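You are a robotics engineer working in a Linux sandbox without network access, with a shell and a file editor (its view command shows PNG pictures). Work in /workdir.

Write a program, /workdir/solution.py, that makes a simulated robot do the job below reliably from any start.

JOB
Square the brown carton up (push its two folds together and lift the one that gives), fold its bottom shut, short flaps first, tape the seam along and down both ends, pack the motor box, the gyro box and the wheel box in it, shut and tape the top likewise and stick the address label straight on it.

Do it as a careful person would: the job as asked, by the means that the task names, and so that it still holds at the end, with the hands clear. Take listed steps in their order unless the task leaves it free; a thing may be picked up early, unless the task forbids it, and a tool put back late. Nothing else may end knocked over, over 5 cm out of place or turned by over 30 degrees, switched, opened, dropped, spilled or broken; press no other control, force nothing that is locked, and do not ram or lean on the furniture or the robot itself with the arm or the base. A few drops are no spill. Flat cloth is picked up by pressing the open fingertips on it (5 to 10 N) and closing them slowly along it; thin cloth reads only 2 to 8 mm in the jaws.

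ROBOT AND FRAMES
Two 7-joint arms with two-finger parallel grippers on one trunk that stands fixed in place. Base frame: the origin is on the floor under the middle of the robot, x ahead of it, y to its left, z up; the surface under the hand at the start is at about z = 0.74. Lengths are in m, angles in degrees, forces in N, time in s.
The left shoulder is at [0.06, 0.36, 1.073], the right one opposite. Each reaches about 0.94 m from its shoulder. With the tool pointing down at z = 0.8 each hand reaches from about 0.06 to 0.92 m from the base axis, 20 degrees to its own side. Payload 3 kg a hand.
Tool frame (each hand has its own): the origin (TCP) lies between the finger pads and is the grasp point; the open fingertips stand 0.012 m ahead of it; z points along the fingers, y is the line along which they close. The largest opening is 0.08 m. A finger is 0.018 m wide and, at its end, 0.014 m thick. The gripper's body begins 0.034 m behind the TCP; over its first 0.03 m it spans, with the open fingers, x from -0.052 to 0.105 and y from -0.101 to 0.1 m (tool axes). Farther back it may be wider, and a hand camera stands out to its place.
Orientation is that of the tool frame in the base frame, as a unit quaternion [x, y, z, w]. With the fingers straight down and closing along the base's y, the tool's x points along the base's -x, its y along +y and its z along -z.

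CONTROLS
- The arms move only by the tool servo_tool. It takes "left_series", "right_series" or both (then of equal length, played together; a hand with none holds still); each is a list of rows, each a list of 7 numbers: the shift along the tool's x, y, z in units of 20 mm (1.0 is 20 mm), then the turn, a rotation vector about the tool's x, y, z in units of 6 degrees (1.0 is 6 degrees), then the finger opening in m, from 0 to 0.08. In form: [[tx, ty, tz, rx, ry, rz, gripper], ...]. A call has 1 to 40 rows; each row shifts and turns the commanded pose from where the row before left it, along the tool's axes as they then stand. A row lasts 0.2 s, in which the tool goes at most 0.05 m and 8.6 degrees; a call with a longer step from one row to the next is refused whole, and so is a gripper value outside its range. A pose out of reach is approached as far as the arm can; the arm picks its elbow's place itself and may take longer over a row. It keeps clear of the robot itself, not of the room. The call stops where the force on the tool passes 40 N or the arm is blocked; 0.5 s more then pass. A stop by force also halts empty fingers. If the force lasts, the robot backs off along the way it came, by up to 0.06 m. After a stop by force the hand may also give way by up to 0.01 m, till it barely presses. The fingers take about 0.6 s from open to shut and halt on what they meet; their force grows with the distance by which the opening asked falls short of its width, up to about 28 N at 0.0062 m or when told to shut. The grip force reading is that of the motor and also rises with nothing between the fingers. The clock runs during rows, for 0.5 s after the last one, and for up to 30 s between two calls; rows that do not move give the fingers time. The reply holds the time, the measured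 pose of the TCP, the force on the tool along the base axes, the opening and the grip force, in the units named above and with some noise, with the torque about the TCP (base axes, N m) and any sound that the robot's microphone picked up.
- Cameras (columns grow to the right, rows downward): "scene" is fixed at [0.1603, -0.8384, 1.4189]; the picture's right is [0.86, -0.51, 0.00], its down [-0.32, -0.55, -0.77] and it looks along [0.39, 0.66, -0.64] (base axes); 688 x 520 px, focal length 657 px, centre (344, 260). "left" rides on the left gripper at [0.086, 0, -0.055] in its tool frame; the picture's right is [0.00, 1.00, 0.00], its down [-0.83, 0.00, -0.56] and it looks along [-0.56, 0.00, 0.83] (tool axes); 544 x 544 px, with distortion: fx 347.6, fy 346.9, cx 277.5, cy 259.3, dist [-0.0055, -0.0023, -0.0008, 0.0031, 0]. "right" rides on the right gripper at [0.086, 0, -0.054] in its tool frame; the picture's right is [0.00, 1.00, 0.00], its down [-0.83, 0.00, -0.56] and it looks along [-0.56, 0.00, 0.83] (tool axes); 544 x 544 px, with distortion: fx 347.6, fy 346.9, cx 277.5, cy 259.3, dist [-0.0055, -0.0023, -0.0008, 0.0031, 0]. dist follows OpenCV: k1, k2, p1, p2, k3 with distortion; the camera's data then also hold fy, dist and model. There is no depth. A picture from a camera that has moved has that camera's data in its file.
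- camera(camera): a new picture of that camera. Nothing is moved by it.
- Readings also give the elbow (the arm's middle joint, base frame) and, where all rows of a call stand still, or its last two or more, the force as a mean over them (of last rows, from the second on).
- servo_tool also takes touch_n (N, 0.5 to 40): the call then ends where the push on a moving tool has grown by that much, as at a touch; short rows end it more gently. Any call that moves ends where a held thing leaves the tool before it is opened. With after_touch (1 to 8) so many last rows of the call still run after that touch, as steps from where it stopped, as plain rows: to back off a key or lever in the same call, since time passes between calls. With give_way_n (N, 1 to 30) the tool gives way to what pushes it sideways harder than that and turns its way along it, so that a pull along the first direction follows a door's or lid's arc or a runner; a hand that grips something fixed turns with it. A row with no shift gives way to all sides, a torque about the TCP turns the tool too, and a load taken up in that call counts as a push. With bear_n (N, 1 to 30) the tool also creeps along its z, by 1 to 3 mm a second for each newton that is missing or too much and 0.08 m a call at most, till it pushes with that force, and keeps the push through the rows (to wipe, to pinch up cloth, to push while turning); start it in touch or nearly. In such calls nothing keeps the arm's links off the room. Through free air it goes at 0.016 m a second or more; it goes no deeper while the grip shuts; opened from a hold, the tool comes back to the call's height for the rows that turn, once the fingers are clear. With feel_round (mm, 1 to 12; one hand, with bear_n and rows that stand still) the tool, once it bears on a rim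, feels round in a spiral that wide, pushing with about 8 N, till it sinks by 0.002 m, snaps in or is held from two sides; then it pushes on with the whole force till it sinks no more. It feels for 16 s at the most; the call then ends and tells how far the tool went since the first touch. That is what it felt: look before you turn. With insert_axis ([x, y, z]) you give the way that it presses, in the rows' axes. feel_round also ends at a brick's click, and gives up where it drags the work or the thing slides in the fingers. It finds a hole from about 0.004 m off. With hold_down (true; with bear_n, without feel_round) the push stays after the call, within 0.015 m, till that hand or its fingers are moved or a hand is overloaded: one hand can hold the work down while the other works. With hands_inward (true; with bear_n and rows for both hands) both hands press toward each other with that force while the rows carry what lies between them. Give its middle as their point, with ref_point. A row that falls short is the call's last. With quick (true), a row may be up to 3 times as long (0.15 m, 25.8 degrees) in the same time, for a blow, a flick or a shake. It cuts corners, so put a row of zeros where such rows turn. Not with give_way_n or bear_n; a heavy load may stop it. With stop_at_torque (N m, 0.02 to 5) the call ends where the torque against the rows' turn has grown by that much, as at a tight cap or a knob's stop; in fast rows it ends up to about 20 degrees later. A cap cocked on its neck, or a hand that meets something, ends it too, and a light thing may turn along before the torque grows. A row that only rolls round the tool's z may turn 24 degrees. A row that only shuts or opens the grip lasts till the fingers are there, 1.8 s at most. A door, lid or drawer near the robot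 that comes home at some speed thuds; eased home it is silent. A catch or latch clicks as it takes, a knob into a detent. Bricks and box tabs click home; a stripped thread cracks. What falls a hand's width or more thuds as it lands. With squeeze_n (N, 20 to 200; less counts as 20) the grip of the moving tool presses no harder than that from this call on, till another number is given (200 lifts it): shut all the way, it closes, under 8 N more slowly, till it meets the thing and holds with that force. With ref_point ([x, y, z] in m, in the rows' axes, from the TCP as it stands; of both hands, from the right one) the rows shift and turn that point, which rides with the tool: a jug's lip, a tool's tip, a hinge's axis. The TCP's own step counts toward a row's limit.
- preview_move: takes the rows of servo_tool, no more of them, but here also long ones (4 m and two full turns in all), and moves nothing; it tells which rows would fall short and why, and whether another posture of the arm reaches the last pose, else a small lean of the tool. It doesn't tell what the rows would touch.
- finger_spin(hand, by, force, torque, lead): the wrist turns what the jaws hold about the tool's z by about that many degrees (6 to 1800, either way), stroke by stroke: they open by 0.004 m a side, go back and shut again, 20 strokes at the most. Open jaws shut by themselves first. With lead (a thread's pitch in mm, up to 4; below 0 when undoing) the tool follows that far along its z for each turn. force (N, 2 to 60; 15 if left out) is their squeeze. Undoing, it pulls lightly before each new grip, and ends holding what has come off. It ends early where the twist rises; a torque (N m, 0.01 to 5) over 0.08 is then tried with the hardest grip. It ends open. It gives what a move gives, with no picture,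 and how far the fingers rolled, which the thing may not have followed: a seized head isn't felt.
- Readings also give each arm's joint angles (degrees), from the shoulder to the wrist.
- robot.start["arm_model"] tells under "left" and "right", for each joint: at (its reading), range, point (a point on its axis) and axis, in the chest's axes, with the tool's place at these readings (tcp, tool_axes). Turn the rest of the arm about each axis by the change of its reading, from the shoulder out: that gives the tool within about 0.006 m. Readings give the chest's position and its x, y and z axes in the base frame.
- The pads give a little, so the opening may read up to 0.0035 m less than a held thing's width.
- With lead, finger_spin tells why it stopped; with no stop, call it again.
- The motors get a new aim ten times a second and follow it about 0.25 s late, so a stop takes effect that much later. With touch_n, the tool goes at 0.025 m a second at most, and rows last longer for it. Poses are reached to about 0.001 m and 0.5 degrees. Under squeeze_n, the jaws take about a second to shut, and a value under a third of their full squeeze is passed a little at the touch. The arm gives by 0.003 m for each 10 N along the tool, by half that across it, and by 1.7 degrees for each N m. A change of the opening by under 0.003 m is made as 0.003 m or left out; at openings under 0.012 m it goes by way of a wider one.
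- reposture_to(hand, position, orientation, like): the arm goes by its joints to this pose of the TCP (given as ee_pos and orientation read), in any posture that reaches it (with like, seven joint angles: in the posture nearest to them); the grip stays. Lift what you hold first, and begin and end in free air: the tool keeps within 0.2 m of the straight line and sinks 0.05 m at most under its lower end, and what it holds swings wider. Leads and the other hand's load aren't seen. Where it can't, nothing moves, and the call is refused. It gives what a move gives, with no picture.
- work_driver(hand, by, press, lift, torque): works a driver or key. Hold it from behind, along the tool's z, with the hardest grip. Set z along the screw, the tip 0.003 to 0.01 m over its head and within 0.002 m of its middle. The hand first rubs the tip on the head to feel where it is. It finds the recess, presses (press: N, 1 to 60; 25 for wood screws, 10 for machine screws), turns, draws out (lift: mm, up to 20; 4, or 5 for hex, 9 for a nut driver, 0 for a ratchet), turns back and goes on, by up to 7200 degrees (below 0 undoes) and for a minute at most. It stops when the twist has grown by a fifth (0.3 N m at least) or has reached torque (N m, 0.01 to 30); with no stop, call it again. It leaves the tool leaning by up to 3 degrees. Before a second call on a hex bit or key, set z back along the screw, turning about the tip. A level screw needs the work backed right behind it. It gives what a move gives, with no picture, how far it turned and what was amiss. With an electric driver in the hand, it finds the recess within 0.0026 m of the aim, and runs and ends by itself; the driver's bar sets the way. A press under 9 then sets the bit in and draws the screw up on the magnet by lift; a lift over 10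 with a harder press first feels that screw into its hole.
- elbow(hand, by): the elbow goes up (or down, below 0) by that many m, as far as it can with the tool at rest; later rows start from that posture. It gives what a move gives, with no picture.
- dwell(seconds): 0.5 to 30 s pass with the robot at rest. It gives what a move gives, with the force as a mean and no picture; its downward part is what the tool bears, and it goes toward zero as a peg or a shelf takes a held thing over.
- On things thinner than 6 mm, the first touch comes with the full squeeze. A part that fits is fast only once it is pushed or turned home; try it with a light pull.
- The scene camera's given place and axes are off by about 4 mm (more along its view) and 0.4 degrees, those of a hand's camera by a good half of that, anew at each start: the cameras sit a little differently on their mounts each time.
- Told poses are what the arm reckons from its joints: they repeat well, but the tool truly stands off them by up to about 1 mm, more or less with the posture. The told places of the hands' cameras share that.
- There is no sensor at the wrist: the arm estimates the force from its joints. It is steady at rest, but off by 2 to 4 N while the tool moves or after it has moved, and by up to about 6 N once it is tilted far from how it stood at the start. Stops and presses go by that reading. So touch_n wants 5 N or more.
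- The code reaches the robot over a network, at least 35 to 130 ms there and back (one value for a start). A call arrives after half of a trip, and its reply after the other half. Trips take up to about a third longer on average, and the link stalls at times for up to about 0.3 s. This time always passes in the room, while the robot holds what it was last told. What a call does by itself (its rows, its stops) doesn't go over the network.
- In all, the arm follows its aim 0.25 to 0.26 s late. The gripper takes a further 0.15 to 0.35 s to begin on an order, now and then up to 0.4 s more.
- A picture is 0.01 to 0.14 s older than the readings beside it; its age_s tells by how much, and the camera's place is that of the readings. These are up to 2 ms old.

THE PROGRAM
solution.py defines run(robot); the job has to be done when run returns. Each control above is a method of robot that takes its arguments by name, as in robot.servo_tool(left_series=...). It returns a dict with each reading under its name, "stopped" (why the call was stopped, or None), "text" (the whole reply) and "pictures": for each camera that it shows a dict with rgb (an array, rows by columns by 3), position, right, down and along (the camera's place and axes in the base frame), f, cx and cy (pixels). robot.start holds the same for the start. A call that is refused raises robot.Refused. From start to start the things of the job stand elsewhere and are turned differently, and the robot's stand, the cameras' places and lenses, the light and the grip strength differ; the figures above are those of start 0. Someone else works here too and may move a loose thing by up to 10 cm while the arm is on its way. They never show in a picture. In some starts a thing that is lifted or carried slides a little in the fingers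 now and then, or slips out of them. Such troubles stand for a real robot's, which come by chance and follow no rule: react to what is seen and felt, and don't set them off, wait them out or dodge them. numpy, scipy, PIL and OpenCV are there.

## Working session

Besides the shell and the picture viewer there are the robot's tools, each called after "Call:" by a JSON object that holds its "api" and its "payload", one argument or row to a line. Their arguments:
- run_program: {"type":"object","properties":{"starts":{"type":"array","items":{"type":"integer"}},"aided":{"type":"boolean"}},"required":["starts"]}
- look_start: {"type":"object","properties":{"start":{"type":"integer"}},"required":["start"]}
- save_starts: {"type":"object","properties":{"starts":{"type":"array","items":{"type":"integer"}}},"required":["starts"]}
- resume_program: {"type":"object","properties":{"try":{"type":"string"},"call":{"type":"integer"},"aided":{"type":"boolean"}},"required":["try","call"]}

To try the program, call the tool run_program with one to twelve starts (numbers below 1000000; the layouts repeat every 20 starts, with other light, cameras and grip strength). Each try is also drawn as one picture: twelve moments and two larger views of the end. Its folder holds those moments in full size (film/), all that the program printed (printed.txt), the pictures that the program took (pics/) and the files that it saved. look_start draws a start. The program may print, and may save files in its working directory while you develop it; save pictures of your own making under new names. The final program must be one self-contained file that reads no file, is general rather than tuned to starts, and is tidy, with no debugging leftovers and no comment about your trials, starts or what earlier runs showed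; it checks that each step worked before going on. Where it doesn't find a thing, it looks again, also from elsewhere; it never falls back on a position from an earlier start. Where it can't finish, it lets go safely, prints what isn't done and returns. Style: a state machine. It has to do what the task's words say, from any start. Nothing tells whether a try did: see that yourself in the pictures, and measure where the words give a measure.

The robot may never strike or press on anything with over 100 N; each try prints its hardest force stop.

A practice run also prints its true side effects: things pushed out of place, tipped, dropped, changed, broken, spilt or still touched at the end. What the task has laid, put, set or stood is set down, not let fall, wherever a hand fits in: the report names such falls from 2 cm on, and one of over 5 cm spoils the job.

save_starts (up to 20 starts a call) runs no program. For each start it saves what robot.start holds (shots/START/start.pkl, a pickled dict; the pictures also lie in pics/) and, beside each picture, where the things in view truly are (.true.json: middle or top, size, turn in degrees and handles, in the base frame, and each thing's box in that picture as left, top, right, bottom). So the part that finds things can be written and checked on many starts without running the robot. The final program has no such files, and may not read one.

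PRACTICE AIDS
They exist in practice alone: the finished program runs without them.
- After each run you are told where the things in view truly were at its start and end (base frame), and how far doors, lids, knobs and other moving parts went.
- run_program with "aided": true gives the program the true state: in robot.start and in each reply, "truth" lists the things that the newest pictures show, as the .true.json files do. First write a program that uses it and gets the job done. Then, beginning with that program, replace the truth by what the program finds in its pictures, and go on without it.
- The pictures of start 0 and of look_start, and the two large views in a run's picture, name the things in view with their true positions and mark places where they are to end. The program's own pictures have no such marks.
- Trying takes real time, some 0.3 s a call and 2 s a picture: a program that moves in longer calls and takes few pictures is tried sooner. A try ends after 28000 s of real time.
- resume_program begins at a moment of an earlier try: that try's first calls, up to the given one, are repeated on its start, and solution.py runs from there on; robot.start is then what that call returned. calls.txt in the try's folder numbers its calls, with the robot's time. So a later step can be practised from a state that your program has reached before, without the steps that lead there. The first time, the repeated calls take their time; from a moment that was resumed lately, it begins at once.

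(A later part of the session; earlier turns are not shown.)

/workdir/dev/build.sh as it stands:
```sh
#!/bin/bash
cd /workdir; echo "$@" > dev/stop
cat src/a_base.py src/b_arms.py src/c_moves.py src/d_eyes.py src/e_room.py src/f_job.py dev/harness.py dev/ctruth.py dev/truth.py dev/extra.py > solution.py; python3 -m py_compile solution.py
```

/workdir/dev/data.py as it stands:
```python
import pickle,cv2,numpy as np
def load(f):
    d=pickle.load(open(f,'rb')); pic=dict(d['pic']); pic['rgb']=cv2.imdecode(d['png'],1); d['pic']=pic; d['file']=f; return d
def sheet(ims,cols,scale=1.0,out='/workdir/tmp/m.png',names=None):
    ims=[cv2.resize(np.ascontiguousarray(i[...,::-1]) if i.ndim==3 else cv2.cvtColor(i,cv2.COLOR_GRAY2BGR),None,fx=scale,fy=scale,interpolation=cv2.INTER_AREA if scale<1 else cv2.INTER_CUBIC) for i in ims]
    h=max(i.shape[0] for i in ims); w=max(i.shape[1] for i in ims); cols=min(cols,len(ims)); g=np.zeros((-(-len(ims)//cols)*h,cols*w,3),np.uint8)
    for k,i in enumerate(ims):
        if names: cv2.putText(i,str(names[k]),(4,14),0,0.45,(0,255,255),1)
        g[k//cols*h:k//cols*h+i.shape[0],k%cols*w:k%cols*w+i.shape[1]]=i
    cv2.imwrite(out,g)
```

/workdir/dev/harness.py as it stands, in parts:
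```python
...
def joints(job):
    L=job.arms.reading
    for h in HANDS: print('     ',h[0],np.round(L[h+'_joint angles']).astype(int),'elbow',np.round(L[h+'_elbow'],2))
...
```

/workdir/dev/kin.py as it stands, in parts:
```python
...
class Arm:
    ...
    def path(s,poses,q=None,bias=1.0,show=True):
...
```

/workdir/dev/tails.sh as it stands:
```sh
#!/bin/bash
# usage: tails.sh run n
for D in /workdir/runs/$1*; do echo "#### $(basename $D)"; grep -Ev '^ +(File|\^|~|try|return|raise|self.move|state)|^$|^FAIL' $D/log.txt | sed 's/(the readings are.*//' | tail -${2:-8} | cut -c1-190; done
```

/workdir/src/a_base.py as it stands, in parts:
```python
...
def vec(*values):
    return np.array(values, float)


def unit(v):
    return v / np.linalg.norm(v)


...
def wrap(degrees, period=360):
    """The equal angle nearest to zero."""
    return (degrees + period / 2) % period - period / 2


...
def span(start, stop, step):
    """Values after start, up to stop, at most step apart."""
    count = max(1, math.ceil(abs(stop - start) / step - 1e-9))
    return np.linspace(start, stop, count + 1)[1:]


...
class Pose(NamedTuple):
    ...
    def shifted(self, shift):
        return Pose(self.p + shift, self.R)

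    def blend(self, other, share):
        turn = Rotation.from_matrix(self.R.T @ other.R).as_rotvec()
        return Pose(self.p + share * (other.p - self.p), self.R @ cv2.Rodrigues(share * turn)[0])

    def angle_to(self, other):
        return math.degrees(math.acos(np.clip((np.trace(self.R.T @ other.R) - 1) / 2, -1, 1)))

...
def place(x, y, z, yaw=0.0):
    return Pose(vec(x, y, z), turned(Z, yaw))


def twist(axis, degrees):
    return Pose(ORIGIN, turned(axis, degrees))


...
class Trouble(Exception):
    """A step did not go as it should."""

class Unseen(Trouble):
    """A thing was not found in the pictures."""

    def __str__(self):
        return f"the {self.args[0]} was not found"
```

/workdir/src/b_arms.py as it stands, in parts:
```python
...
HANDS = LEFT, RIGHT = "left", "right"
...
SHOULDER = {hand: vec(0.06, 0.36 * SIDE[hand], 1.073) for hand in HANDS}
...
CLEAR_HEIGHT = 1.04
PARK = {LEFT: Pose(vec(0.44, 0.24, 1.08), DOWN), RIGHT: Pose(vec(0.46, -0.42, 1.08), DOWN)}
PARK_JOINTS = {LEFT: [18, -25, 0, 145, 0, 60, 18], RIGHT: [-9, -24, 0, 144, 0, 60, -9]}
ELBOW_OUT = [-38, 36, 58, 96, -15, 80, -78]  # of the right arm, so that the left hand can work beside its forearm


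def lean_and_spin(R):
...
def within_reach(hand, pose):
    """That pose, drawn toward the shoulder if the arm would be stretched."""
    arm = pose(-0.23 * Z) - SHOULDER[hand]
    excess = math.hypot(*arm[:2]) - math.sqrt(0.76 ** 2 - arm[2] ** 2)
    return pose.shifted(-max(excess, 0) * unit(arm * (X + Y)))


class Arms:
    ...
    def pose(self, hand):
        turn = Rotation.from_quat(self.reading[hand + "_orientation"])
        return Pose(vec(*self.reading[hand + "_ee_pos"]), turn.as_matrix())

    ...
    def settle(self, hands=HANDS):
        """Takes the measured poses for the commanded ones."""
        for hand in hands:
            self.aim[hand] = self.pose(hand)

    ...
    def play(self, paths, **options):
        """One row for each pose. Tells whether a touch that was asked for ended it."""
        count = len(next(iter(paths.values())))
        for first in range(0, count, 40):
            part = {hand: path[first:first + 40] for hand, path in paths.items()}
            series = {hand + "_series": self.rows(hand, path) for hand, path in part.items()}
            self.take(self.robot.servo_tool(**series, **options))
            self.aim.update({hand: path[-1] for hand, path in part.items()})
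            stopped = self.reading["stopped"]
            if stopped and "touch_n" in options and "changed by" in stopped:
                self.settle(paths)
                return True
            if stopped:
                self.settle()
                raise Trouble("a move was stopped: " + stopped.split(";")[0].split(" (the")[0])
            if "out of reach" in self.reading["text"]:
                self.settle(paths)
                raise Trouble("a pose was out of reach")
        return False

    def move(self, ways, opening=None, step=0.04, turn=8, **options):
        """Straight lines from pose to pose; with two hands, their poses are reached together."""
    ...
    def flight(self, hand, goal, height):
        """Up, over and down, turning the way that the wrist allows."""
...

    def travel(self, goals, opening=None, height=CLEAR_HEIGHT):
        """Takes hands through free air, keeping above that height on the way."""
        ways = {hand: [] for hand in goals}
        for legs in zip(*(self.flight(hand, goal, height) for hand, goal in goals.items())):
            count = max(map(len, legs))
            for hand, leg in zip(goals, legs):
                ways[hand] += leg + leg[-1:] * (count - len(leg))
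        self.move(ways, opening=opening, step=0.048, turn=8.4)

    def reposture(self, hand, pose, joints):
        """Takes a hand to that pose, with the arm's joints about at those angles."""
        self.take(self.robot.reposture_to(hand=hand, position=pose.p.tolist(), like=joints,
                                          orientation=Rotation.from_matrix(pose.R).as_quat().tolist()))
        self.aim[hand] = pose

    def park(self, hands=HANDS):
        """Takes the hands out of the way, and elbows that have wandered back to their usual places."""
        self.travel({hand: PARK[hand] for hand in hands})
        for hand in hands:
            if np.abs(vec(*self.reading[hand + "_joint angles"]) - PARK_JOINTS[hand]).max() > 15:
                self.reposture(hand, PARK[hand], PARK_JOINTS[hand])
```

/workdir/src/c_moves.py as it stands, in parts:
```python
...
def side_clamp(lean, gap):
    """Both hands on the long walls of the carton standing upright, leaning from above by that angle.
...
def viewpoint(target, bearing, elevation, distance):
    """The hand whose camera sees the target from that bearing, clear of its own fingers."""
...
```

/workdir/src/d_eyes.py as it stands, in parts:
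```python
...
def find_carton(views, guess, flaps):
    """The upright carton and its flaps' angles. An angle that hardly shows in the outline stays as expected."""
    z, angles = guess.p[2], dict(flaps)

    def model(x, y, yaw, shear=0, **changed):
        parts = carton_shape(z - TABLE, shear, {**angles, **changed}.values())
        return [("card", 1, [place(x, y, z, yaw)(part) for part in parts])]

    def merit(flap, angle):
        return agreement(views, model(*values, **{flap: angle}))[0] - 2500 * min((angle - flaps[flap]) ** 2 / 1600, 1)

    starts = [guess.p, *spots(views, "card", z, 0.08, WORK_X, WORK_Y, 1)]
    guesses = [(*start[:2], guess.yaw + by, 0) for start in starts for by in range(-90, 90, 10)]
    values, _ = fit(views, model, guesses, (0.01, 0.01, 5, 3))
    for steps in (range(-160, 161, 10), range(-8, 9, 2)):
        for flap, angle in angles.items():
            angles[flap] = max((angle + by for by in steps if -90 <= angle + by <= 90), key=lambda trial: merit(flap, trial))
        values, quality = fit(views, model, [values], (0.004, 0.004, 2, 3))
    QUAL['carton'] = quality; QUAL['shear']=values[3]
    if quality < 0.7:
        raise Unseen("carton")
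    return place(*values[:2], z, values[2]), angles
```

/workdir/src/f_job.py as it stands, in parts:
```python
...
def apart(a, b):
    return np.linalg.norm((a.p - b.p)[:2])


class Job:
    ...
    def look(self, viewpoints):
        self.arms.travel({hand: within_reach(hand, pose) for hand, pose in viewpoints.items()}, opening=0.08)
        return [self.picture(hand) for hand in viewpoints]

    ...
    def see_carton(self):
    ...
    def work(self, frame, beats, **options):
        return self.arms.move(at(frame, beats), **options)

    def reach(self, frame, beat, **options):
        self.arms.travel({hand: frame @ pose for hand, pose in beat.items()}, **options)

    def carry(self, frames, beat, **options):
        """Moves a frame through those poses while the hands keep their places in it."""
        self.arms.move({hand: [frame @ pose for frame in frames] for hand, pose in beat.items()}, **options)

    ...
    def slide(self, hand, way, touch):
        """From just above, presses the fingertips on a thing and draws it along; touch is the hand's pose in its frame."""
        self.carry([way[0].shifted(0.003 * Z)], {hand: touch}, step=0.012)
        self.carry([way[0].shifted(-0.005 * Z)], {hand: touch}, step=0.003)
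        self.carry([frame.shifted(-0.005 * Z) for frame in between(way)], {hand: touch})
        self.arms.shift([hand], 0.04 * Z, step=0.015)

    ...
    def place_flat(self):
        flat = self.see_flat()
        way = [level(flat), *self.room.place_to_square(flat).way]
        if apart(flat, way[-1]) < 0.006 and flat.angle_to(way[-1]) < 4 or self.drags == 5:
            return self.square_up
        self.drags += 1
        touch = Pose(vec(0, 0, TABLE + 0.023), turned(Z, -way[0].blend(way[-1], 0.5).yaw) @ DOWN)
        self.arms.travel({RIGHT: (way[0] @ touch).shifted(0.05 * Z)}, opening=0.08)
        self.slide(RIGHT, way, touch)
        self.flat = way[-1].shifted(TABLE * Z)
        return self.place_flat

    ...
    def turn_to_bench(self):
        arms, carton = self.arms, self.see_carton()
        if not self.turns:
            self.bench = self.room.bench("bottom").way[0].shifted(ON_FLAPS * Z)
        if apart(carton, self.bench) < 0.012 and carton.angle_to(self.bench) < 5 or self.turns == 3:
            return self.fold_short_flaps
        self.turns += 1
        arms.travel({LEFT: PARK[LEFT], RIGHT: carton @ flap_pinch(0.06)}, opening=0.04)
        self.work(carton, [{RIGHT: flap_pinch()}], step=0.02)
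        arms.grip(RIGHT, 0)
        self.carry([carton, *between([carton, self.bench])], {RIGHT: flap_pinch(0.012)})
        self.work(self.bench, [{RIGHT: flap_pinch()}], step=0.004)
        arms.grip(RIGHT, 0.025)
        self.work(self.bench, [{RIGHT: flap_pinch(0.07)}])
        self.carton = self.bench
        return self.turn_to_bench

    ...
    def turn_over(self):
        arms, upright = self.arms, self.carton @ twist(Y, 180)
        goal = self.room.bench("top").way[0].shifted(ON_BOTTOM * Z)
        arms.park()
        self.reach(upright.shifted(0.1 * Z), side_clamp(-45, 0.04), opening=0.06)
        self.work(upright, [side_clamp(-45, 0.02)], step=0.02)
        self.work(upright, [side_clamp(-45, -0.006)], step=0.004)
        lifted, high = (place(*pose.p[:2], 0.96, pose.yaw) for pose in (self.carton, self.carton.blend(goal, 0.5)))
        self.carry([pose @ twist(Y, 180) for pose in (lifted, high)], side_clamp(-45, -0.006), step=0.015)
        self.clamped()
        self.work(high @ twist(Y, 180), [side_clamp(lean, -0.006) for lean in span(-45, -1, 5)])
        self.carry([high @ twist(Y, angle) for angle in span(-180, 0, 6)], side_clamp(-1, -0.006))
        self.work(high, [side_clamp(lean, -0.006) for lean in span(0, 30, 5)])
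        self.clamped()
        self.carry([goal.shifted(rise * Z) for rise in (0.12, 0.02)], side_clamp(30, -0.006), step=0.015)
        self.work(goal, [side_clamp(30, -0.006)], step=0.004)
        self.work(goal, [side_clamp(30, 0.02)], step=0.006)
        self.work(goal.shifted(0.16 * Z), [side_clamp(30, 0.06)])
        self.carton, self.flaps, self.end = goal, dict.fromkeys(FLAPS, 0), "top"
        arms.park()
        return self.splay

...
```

```bash
cd /workdir; python3 - <<'E'
p='src/b_arms.py'; s=open(p).read()
s=s.replace('''beside its forearm
''','''beside its forearm
WRIST_ACROSS = [45, 0, 0, 140, 115, 30, -135]  # of the left arm, so that its hand can point to the right
''')
open(p,'w').write(s)
p='src/f_job.py'; s=open(p).read()
s=s.replace('''        self.reach(upright.shifted(0.1 * Z), side_clamp(-45, 0.04), opening=0.06)
        self.work(upright, [side_clamp(-45, 0.02)], step=0.02)
''','''        arms.reposture(LEFT, upright.shifted(0.17 * Z) @ side_clamp(-25, 0.05)[LEFT], WRIST_ACROSS); joints(self)
        self.reach(upright.shifted(0.07 * Z), side_clamp(-30, 0.04), opening=0.06, height=0); joints(self)
        self.work(upright, [side_clamp(-45, 0.02)], step=0.02); joints(self)
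''')
s=s.replace('''        lifted, high = (place(*pose.p[:2], 0.96, pose.yaw) for pose in (self.carton, self.carton.blend(goal, 0.5)))
''','''        lifted, high = self.carton.shifted(0.1 * Z), place(0.53, -0.17, 0.985, 10)
''')
s=s.replace('''        self.carry([high @ twist(Y, angle) for angle in span(-180, 0, 6)], side_clamp(-1, -0.006))
''','''        joints(self); self.carry([high @ twist(Y, angle) for angle in span(-180, 0, 6)], side_clamp(-1, -0.006)); joints(self)
''')
s=s.replace('''        self.work(goal, [side_clamp(30, 0.02)], step=0.006)
''','''        self.work(goal, [side_clamp(30, 0.02)], step=0.006); joints(self)
''')
s=s.replace("for rise in (0.12, 0.02)]","for rise in (0.13, 0.02)]")
s=s.replace('''apart(flat, way[-1]) < 0.006 and flat.angle_to(way[-1]) < 4 or self.drags == 5:''','''apart(flat, way[-1]) < 0.004 and flat.angle_to(way[-1]) < 2 or self.drags == 6:''')
s=s.replace('''        self.slide(RIGHT, way, touch)
''','''        last = way[-1].p - way[-2].p
        beyond = place(*(way[-1].p + last * 0.003 / max(np.linalg.norm(last), 0.003)),
                       way[-1].yaw + np.clip(wrap(way[-1].yaw - way[0].yaw), -3, 3))
        self.slide(RIGHT, way + [beyond], touch)
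''')
open(p,'w').write(s)
E
dev/build.sh
```

```text
(no output)
```

Call:
{"api": "resume_program", "payload": {
  "try": "059_start29",
  "call": 160,
  "aided": true
}}

```text
start 29: the program ran to its end; ended at 682 s after 134 calls; force stops 0; side effects: parcel gun is still touched; picture: runs/060_start29/film.png
truly, at the start (base frame, m): brown carton middle [0.391, -0.061, 0.742], turned -82.0 degrees; motor box middle [0.33, 0.179, 0.758], turned -30.0 degrees; brown carton inside top [0.353, -0.067, 0.811], turned -82.0 degrees; gyro box middle [0.378, 0.26, 0.753], turned 171.0 degrees; wheel box middle [0.455, 0.127, 0.755], turned 27.0 degrees; address label middle [0.579, 0.188, 0.815], turned -115.0 degrees; brown carton back top flap middle [0.487, -0.185, 0.75], turned to 0.0 degrees (shut 90.0, open 0.0); carton leaflet middle [0.809, -0.067, 0.873], turned -90.0 degrees; brown carton front top flap middle [0.469, -0.051, 0.742], turned to 0.0 degrees (shut 90.0, open 0.0); brown carton left top flap middle [0.462, -0.024, 0.748], turned to 0.0 degrees (shut 90.0, open 0.0); red tape gun middle [0.54, -0.335, 0.769], turned 1.0 degrees; brown carton back wall middle [0.409, -0.195, 0.75], turned to 178.0 degrees (shut 90.0, open 0.0); label feeder middle [0.613, 0.172, 0.777], turned -115.0 degrees; brown carton left wall middle [0.387, -0.034, 0.748], turned to 2.0 degrees (shut 90.0, open 0.0); brown carton back bottom flap middle [0.33, -0.206, 0.75], turned to 0.0 degrees (shut 90.0, open 0.0); brown carton front bottom flap middle [0.312, -0.072, 0.742], turned to 0.0 degrees (shut 90.0, open 0.0)
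truly, at the end (base frame, m): brown carton middle [0.466, 0.006, 0.786], turned 24.0 degrees; address label middle [0.579, 0.188, 0.815], turned -115.0 degrees; red tape gun middle [0.551, -0.225, 1.052], turned 141.0 degrees; brown carton front top flap middle [0.48, -0.026, 0.831], turned to 90.3 degrees (shut 90.0, open 0.0); brown carton left top flap middle [0.438, -0.081, 0.827], turned to 90.0 degrees (shut 90.0, open 0.0); brown carton back top flap middle [0.511, -0.088, 0.831], turned to 90.3 degrees (shut 90.0, open 0.0); brown carton right top flap middle [0.553, -0.032, 0.827], turned to 90.0 degrees (shut 90.0, open 0.0); brown carton left wall middle [0.407, -0.096, 0.786], turned to 88.5 degrees (shut 90.0, open 0.0); brown carton right wall middle [0.584, -0.017, 0.786], turned to 88.5 degrees (shut 90.0, open 0.0); brown carton back wall middle [0.525, -0.119, 0.786], turned to 91.5 degrees (shut 90.0, open 0.0); label feeder middle [0.613, 0.172, 0.777], turned -115.0 degrees; carton leaflet middle [0.81, -0.067, 0.873], turned -90.0 degrees; new propeller middle [0.449, -0.51, 0.765], turned 0.0 degrees
truly, parts that move: brown carton back top flap turns from 90 (shut) to 0 (open) degrees: 0 at the start, -90 to 90.4 on the way, 90.3 at the end; brown carton front top flap turns from 90 (shut) to 0 (open) degrees: 0 at the start, -89.9 to 90.4 on the way, 90.3 at the end; brown carton left top flap turns from 90 (shut) to 0 (open) degrees: 0 at the start, 0 to 103.8 on the way, 90 at the end; brown carton back wall turns from 90 (shut) to 0 (open) degrees: 178 at the start, 51.2 to 178 on the way, 91.5 at the end; brown carton left wall turns from 90 (shut) to 0 (open) degrees: 2 at the start, 2 to 128.8 on the way, 88.5 at the end; brown carton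 back bottom flap turns from 90 (shut) to 0 (open) degrees: 0 at the start, -1.5 to 90.4 on the way, 90.1 at the end; brown carton front bottom flap turns from 90 (shut) to 0 (open) degrees: 0 at the start, -1.3 to 90.5 on the way, 90.1 at the end; brown carton left bottom flap turns from 90 (shut) to 0 (open) degrees: 0 at the start, 0 to 156.5 on the way, 89.7 at the end
```

```bash
cd /workdir; dev/tails.sh 060 100 | grep -v 'SOUND.*rip'
```

```text
#### 060_start29
resumed /workdir/runs/059_start29/ck_160_turn_over.pkl
      l [  34   -8  -10  147  104   44 -136] elbow [0.1  0.35 1.4 ]
      r [-18 -26   8 144   4  62 -12] elbow [ 0.   -0.33  1.39]
      l [  34    7   -9  144  113   44 -148] elbow [0.16 0.3  1.38]
      r [  -4   24    9  119   59   72 -140] elbow [ 0.26 -0.36  1.33]
      l [  38   17   -6  136  109   30 -141] elbow [0.2  0.26 1.35]
      r [   4   26    9  122   55   53 -138] elbow [ 0.27 -0.33  1.32]
   squeeze 11.8 [-1.2 13.3 -3.5] [  2.2 -10.7  -2.2]
      l [  32   21    2  128  128   68 -156] elbow [0.22 0.26 1.34]
      r [ -15   25    3  122   70  100 -149] elbow [ 0.26 -0.41  1.32]
      l [ 18  19  16 128 126  65  24] elbow [0.22 0.28 1.35]
      r [-10  23  -3 122  72 104  33] elbow [ 0.25 -0.4   1.33]
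   squeeze 11.9 [-2.2 13.6 -4.1] [  3.7 -11.4  -3.5]
      l [ 24  23  10 142 142  45   7] elbow [0.23 0.27 1.33]
      r [  5  34   1 120  60  70  26] elbow [ 0.31 -0.34  1.29]
== splay call 175 t=406
   178 carton at 0.485 -0.066 24 err   2.6   1.3   0.5 flaps 0 -2 2 4 (-0 -0 1 1) sh 87.1 q0.96
   187 carton at 0.485 -0.066 25 err   2.2   0.2   0.9 flaps -2 -2 -49 -49 (-0 -0 -48 -49) sh 87.1 q0.95
== pack call 189 t=444
   191 motor box at 0.328 0.178 152 err  -1.4  -1.8   1.8 q0.36
   193 motor box at 0.331 0.180 152 err   0.3   0.8   1.9 q0.74
== pack call 203 t=472
   205 gyro box at 0.376 0.260 171 err   2.4   0.0  -0.1 q0.86
   207 gyro box at 0.377 0.260 171 err   0.7  -0.4  -0.1 q0.93
== pack call 217 t=500
   219 wheel box at 0.441 0.172 168 err  -2.6  -0.2   0.4 q0.97
   221 wheel box at 0.443 0.172 168 err  -1.0   0.2   0.4 q0.98
   233 carton at 0.481 -0.062 25 err   2.3   0.3   0.0 flaps -2 -2 -51 -51 (-0 -0 -50 -51) sh 87.1 q0.73
== fold_short_flaps call 234 t=532
   246 carton at 0.498 -0.056 23 err   2.8   1.0   0.5 flaps 60 60 -51 -51 (57 61 -49 -51) sh 87.1 q0.79
== fold_long_flaps call 247 t=569
   260 carton at 0.498 -0.055 25 err   3.1   1.2   0.6 flaps 78 78 54 50 (88 88 50 50) sh 88.4 q0.92
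== take_gun call 261 t=616
   264 tape gun at 0.487 -0.352 -3 err  -0.0  -0.7  -0.0 q0.93
   266 tape gun at 0.483 -0.351 -3 err  -3.7   0.7   0.2 q0.87
== tape call 269 t=632
   SOUND 287 ['snap']
== put_gun_back call 289 t=678
   NOTE 291 ['left hand out of reach, approached as far as the arm can: row 3 (row 3: joint 6, 7 at its end (1 is at the shoulder); short by 0.028 m and 0.0 degrees)']
    arms.travel({LEFT: PARK[LEFT], RIGHT: hand.shifted(0.06 * Z)}, height=1.1)
<run_path>.Trouble: a pose was out of reach
  294 t=682  l[0.466 -0.010 0.990] F[2 1 -2] g80.0 j4=110| r[0.536 -0.232 1.108] F[-2 3 -7] g21.8 j4=114|  btf=90.3 ftf=90.3 ltf=90 lw=88.5 rtf=90 | C [0.466, 0.006, 0.786] yaw 24.0 tilt 90
      l [  42   17  -12  110 -142  -33  118] elbow [0.2  0.26 1.35]
      r [-18  16   9 114  65 114  45] elbow [ 0.22 -0.4   1.35]
end 294 681.9
```

```bash
cd /workdir; cat > dev/show.py <<'E'
import sys,glob; sys.path.insert(0,'/workdir/dev')
from data import load,sheet
run,cols,scale=sys.argv[1],int(sys.argv[2]),float(sys.argv[3]); fs=[]
for a in sys.argv[4:]:
    r=run
    if ':' in a: r,a=a.split(':')
    fs+=sorted(glob.glob('/workdir/runs/%s*/data/%s*.pkl'%(r,('%03d_'%int(a)) if a.isdigit() else '*'+a)))
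sheet([load(f)['pic']['rgb'] for f in fs],cols,scale,names=[f.split('/')[-3][-2:]+' '+f.split('/')[-1][:-4] for f in fs])
E
ls runs/060_start29/data | tr '\n' ' '; python3 dev/show.py 060 4 0.6 193 197 202 211 216 225 230 232 233 292 293 294
```

```text
177_splay_left.pkl 178_splay_right.pkl 186_splay_left.pkl 187_splay_right.pkl 191_pack_left.pkl 193_pack_left.pkl 197_pack_left.pkl 202_pack_left.pkl 205_pack_left.pkl 207_pack_left.pkl 211_pack_left.pkl 216_pack_left.pkl 219_pack_left.pkl 221_pack_left.pkl 225_pack_left.pkl 230_pack_left.pkl 232_pack_left.pkl 233_pack_right.pkl 245_fold_short_flaps_left.pkl 246_fold_short_flaps_right.pkl 259_fold_long_flaps_left.pkl 260_fold_long_flaps_right.pkl 264_take_gun_right.pkl 266_take_gun_right.pkl 270_tape_right.pkl 273_tape_right.pkl 
```

View /workdir/tmp/m.png

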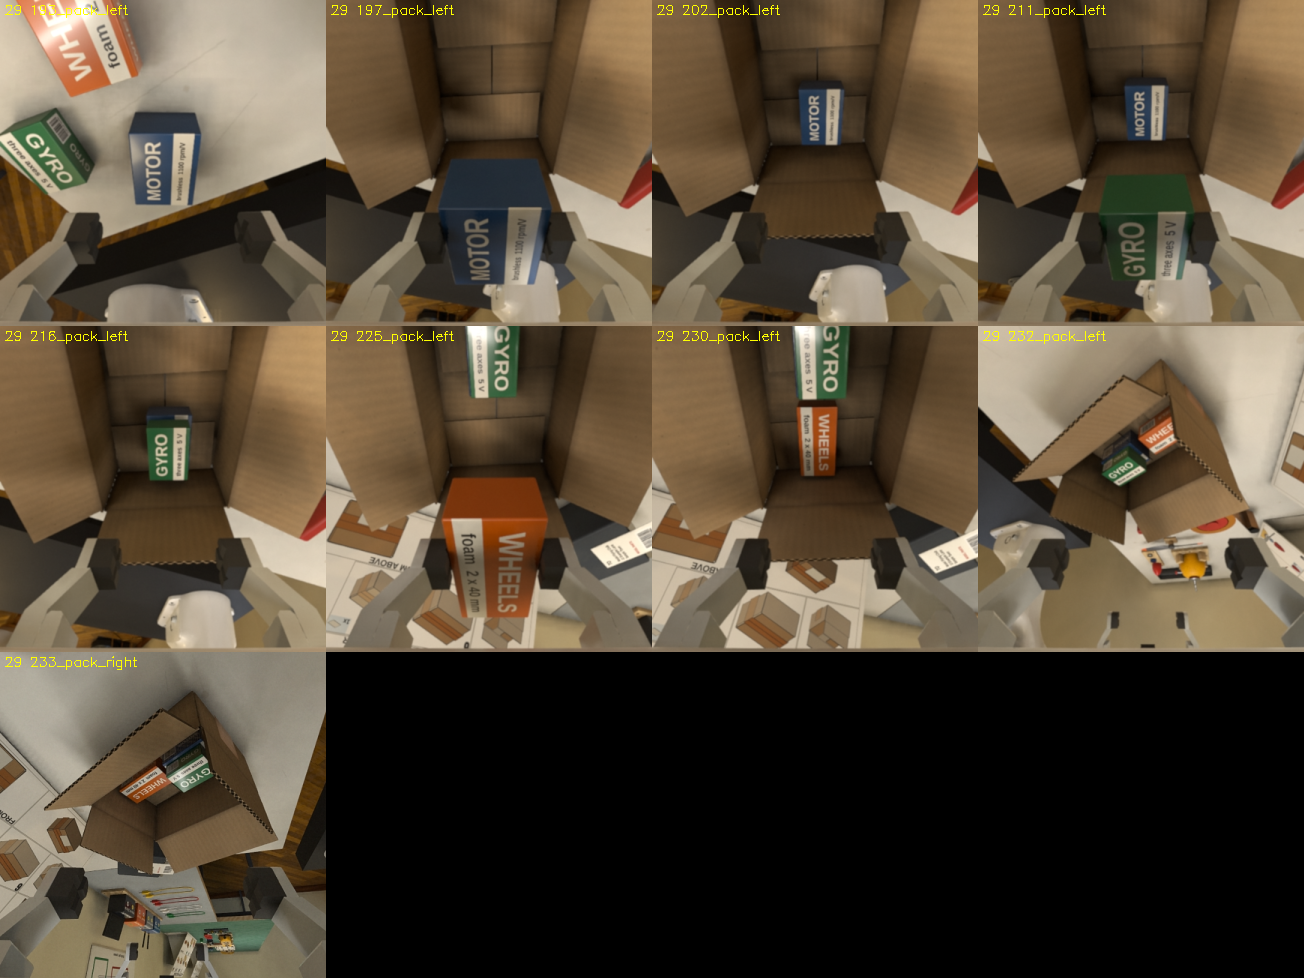

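```bash
cd /workdir; python3 dev/show.py 059 2 1.0 check_tape_left check_tape_right
```

```text
(no output)
```

View /workdir/tmp/m.png

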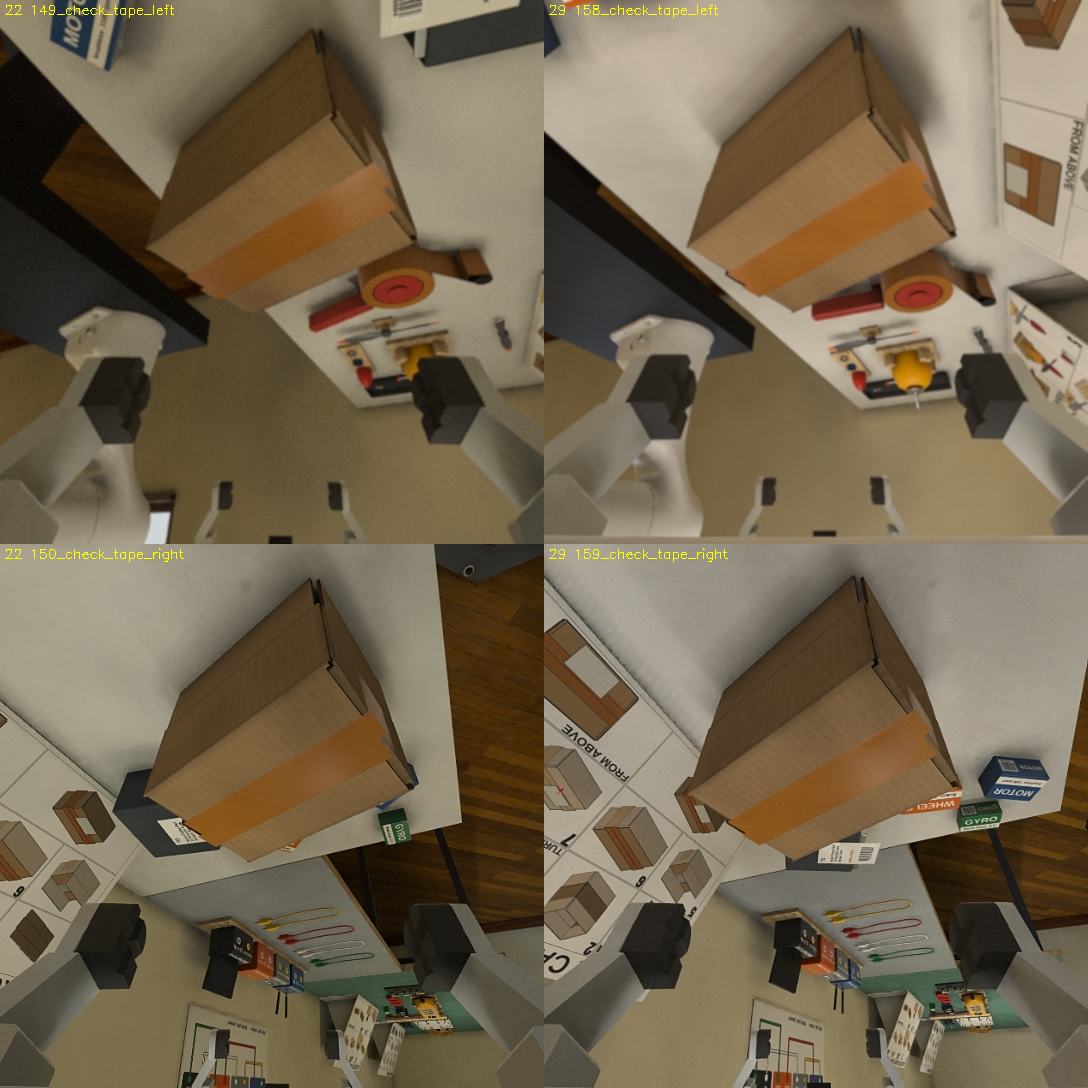

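```bash
cd /workdir; python3 - <<'E'
p='src/a_base.py'; s=open(p).read()
s=s.replace('''class Unseen(Trouble):''','''class OutOfReach(Trouble):
    """A hand fell short of a pose."""

    def __str__(self):
        return f"the {self.args[0]} hand fell short"


class Unseen(Trouble):''')
open(p,'w').write(s)
p='src/b_arms.py'; s=open(p).read()
s=s.replace('''            if "out of reach" in self.reading["text"]:
                self.settle(paths)
                raise Trouble("a pose was out of reach")
''','''            for hand in paths:
                if hand + " hand out of reach" in self.reading["text"]:
                    self.settle(paths)
                    raise OutOfReach(hand)
''')
a=s.index('    def travel(self'); b=s.index('    def reposture(self')
s=s[:a]+'''    def fly(self, goals, opening, height):
        ways = {hand: [] for hand in goals}
        for legs in zip(*(self.flight(hand, goal, height) for hand, goal in goals.items())):
            count = max(map(len, legs))
            for hand, leg in zip(goals, legs):
                ways[hand] += leg + leg[-1:] * (count - len(leg))
        self.move(ways, opening=opening, step=0.048, turn=8.4)

    def travel(self, goals, opening=None, height=CLEAR_HEIGHT):
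        """Takes hands through free air, above that height; an arm that runs into a joint's end starts anew from its park."""
        try:
            self.fly(goals, opening, height)
        except OutOfReach as short:
            hand, = short.args
            self.reposture(hand, PARK[hand], PARK_JOINTS[hand])
            self.fly(goals, opening, height)

'''+s[b:]
s=s.replace('''    """That pose, drawn toward the shoulder if the arm would be stretched."""
    arm = pose(-0.23 * Z) - SHOULDER[hand]
    excess = math.hypot(*arm[:2]) - math.sqrt(0.76 ** 2 - arm[2] ** 2)
    return pose.shifted(-max(excess, 0) * unit(arm * (X + Y)))''','''    """That pose, drawn in or out if the arm would be stretched or folded up."""
    arm = pose(-0.23 * Z) - SHOULDER[hand]
    out, limits = math.hypot(*arm[:2]), np.sqrt(np.maximum(vec(0.3, 0.76) ** 2 - arm[2] ** 2, 0))
    return pose.shifted((np.clip(out, *limits) - out) * unit(arm * (X + Y)))''')
open(p,'w').write(s)
p='src/c_moves.py'; s=open(p).read()
s+='''

def facing_ends(pose, attempt=0):
    """Viewpoints from which the left hand sees the carton's lid and far end, the right hand its lid and near end."""
    bearing = pose.yaw + (36, 28, 44)[attempt % 3]
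    return {hand: viewpoint(pose.p, bearing - 180 * (hand == RIGHT), 42, 0.37) for hand in HANDS}
'''
open(p,'w').write(s)
p='src/f_job.py'; s=open(p).read()
s=s.replace('''        arms.travel({LEFT: PARK[LEFT], RIGHT: hand.shifted(0.06 * Z)}, height=1.1)
''','''        arms.travel({RIGHT: hand.shifted(0.06 * Z)}, height=1.1)
''')
s=s.replace('''        self.see_carton()
        return self.turn_over if''','''        self.see_carton()
        self.look(facing_ends(self.carton))
        return self.turn_over if''')
open(p,'w').write(s)
p='src/d_eyes.py'; s=open(p).read()
s=s.replace('''values[3]
    if quality < 0.7:''','''values[3]
    if quality < 0.55:''')
open(p,'w').write(s)
E
dev/build.sh
```

```text
(no output)
```

Call:
{"api": "resume_program", "payload": {
  "try": "060_start29",
  "call": 289,
  "aided": true
}}

```text
start 29: the program crashed; ended at 679 s after 0 calls; force stops 0; side effects: parcel gun is still touched; picture: runs/061_start29/film.png
truly, at the start (base frame, m): brown carton middle [0.391, -0.061, 0.742], turned -82.0 degrees; motor box middle [0.33, 0.179, 0.758], turned -30.0 degrees; brown carton inside top [0.353, -0.067, 0.811], turned -82.0 degrees; gyro box middle [0.378, 0.26, 0.753], turned 171.0 degrees; wheel box middle [0.455, 0.127, 0.755], turned 27.0 degrees; address label middle [0.579, 0.188, 0.815], turned -115.0 degrees; brown carton back top flap middle [0.487, -0.185, 0.75], turned to 0.0 degrees (shut 90.0, open 0.0); carton leaflet middle [0.809, -0.067, 0.873], turned -90.0 degrees; brown carton front top flap middle [0.469, -0.051, 0.742], turned to 0.0 degrees (shut 90.0, open 0.0); brown carton left top flap middle [0.462, -0.024, 0.748], turned to 0.0 degrees (shut 90.0, open 0.0); red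 tape gun middle [0.54, -0.335, 0.769], turned 1.0 degrees; brown carton back wall middle [0.409, -0.195, 0.75], turned to 178.0 degrees (shut 90.0, open 0.0); label feeder middle [0.613, 0.172, 0.777], turned -115.0 degrees; brown carton left wall middle [0.387, -0.034, 0.748], turned to 2.0 degrees (shut 90.0, open 0.0); brown carton back bottom flap middle [0.33, -0.206, 0.75], turned to 0.0 degrees (shut 90.0, open 0.0); brown carton front bottom flap middle [0.312, -0.072, 0.742], turned to 0.0 degrees (shut 90.0, open 0.0)
truly, at the end (base frame, m): brown carton middle [0.327, 0.01, 0.786], turned -20.0 degrees; motor box middle [0.279, -0.052, 0.765], turned -21.0 degrees; brown carton inside top [0.303, -0.055, 0.748], turned -20.0 degrees; wheel box middle [0.351, -0.08, 0.762], turned -21.0 degrees; address label middle [0.579, 0.188, 0.815], turned -115.0 degrees; red tape gun middle [0.458, -0.087, 1.043], turned -64.0 degrees; brown carton right top flap middle [0.363, -0.078, 0.827], turned to 89.7 degrees (shut 90.0, open 0.0); brown carton right wall middle [0.396, -0.089, 0.786], turned to 88.5 degrees (shut 90.0, open 0.0); brown carton front top flap middle [0.315, -0.022, 0.831], turned to 90.0 degrees (shut 90.0, open 0.0); brown carton right bottom flap middle [0.363, -0.078, 0.745], turned to 89.7 degrees (shut 90.0, open 0.0); brown carton back top flap middle [0.294, -0.089, 0.831], turned to 89.9 degrees (shut 90.0, open 0.0); brown carton front bottom flap middle [0.315, -0.022, 0.742], turned to 90.1 degrees (shut 90.0, open 0.0); brown carton left top flap middle [0.247, -0.033, 0.827], turned to 89.7 degrees (shut 90.0, open 0.0); brown carton back wall middle [0.282, -0.121, 0.786], turned to 91.5 degrees (shut 90.0, open 0.0); brown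 carton back bottom flap middle [0.294, -0.089, 0.742], turned to 90.0 degrees (shut 90.0, open 0.0); label feeder middle [0.613, 0.172, 0.777], turned -115.0 degrees
truly, parts that move: brown carton back top flap turns from 90 (shut) to 0 (open) degrees: 0 at the start, -90 to 90.4 on the way, 89.9 at the end; brown carton front top flap turns from 90 (shut) to 0 (open) degrees: 0 at the start, -89.9 to 90.4 on the way, 90 at the end; brown carton left top flap turns from 90 (shut) to 0 (open) degrees: 0 at the start, 0 to 103.8 on the way, 89.7 at the end; brown carton back wall turns from 90 (shut) to 0 (open) degrees: 178 at the start, 91.5 to 178 on the way, 91.5 at the end; brown carton left wall turns from 90 (shut) to 0 (open) degrees: 2 at the start, 2 to 88.5 on the way, 88.5 at the end; brown carton back bottom flap turns from 90 (shut) to 0 (open) degrees: 0 at the start, 0 to 90.3 on the way, 90 at the end; brown carton front bottom flap turns from 90 (shut) to 0 (open) degrees: 0 at the start, 0 to 90.5 on the way, 90.1 at the end; brown carton right bottom flap turns from 90 (shut) to 0 (open) degrees: 91 at the start, 89.7 to 91 on the way, 89.7 at the end
Traceback (most recent call last):
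  File "solution.py", line 1710, in run
    job=Job(Spy(robot)); SPY[0]=job.robot; job.robot.job=job; state=resume(job); first=state is not None; state=state or job.survey
                                                                    ~~~~~~^^^^^
  File "solution.py", line 1658, in resume
    raise RuntimeError('no checkpoint')
RuntimeError: no checkpoint
```

```bash
cd /workdir; dev/tails.sh 061 100 | grep -v 'SOUND.*rip'; ls runs/061*/data; python3 dev/show.py 061 4 0.62 060:270 060:273 put_gun_back_right check_tape_left check_tape_right label_left label_right
```

```text
#### 061_start29ls: cannot access 'runs/061*/data': No such file or directory
```

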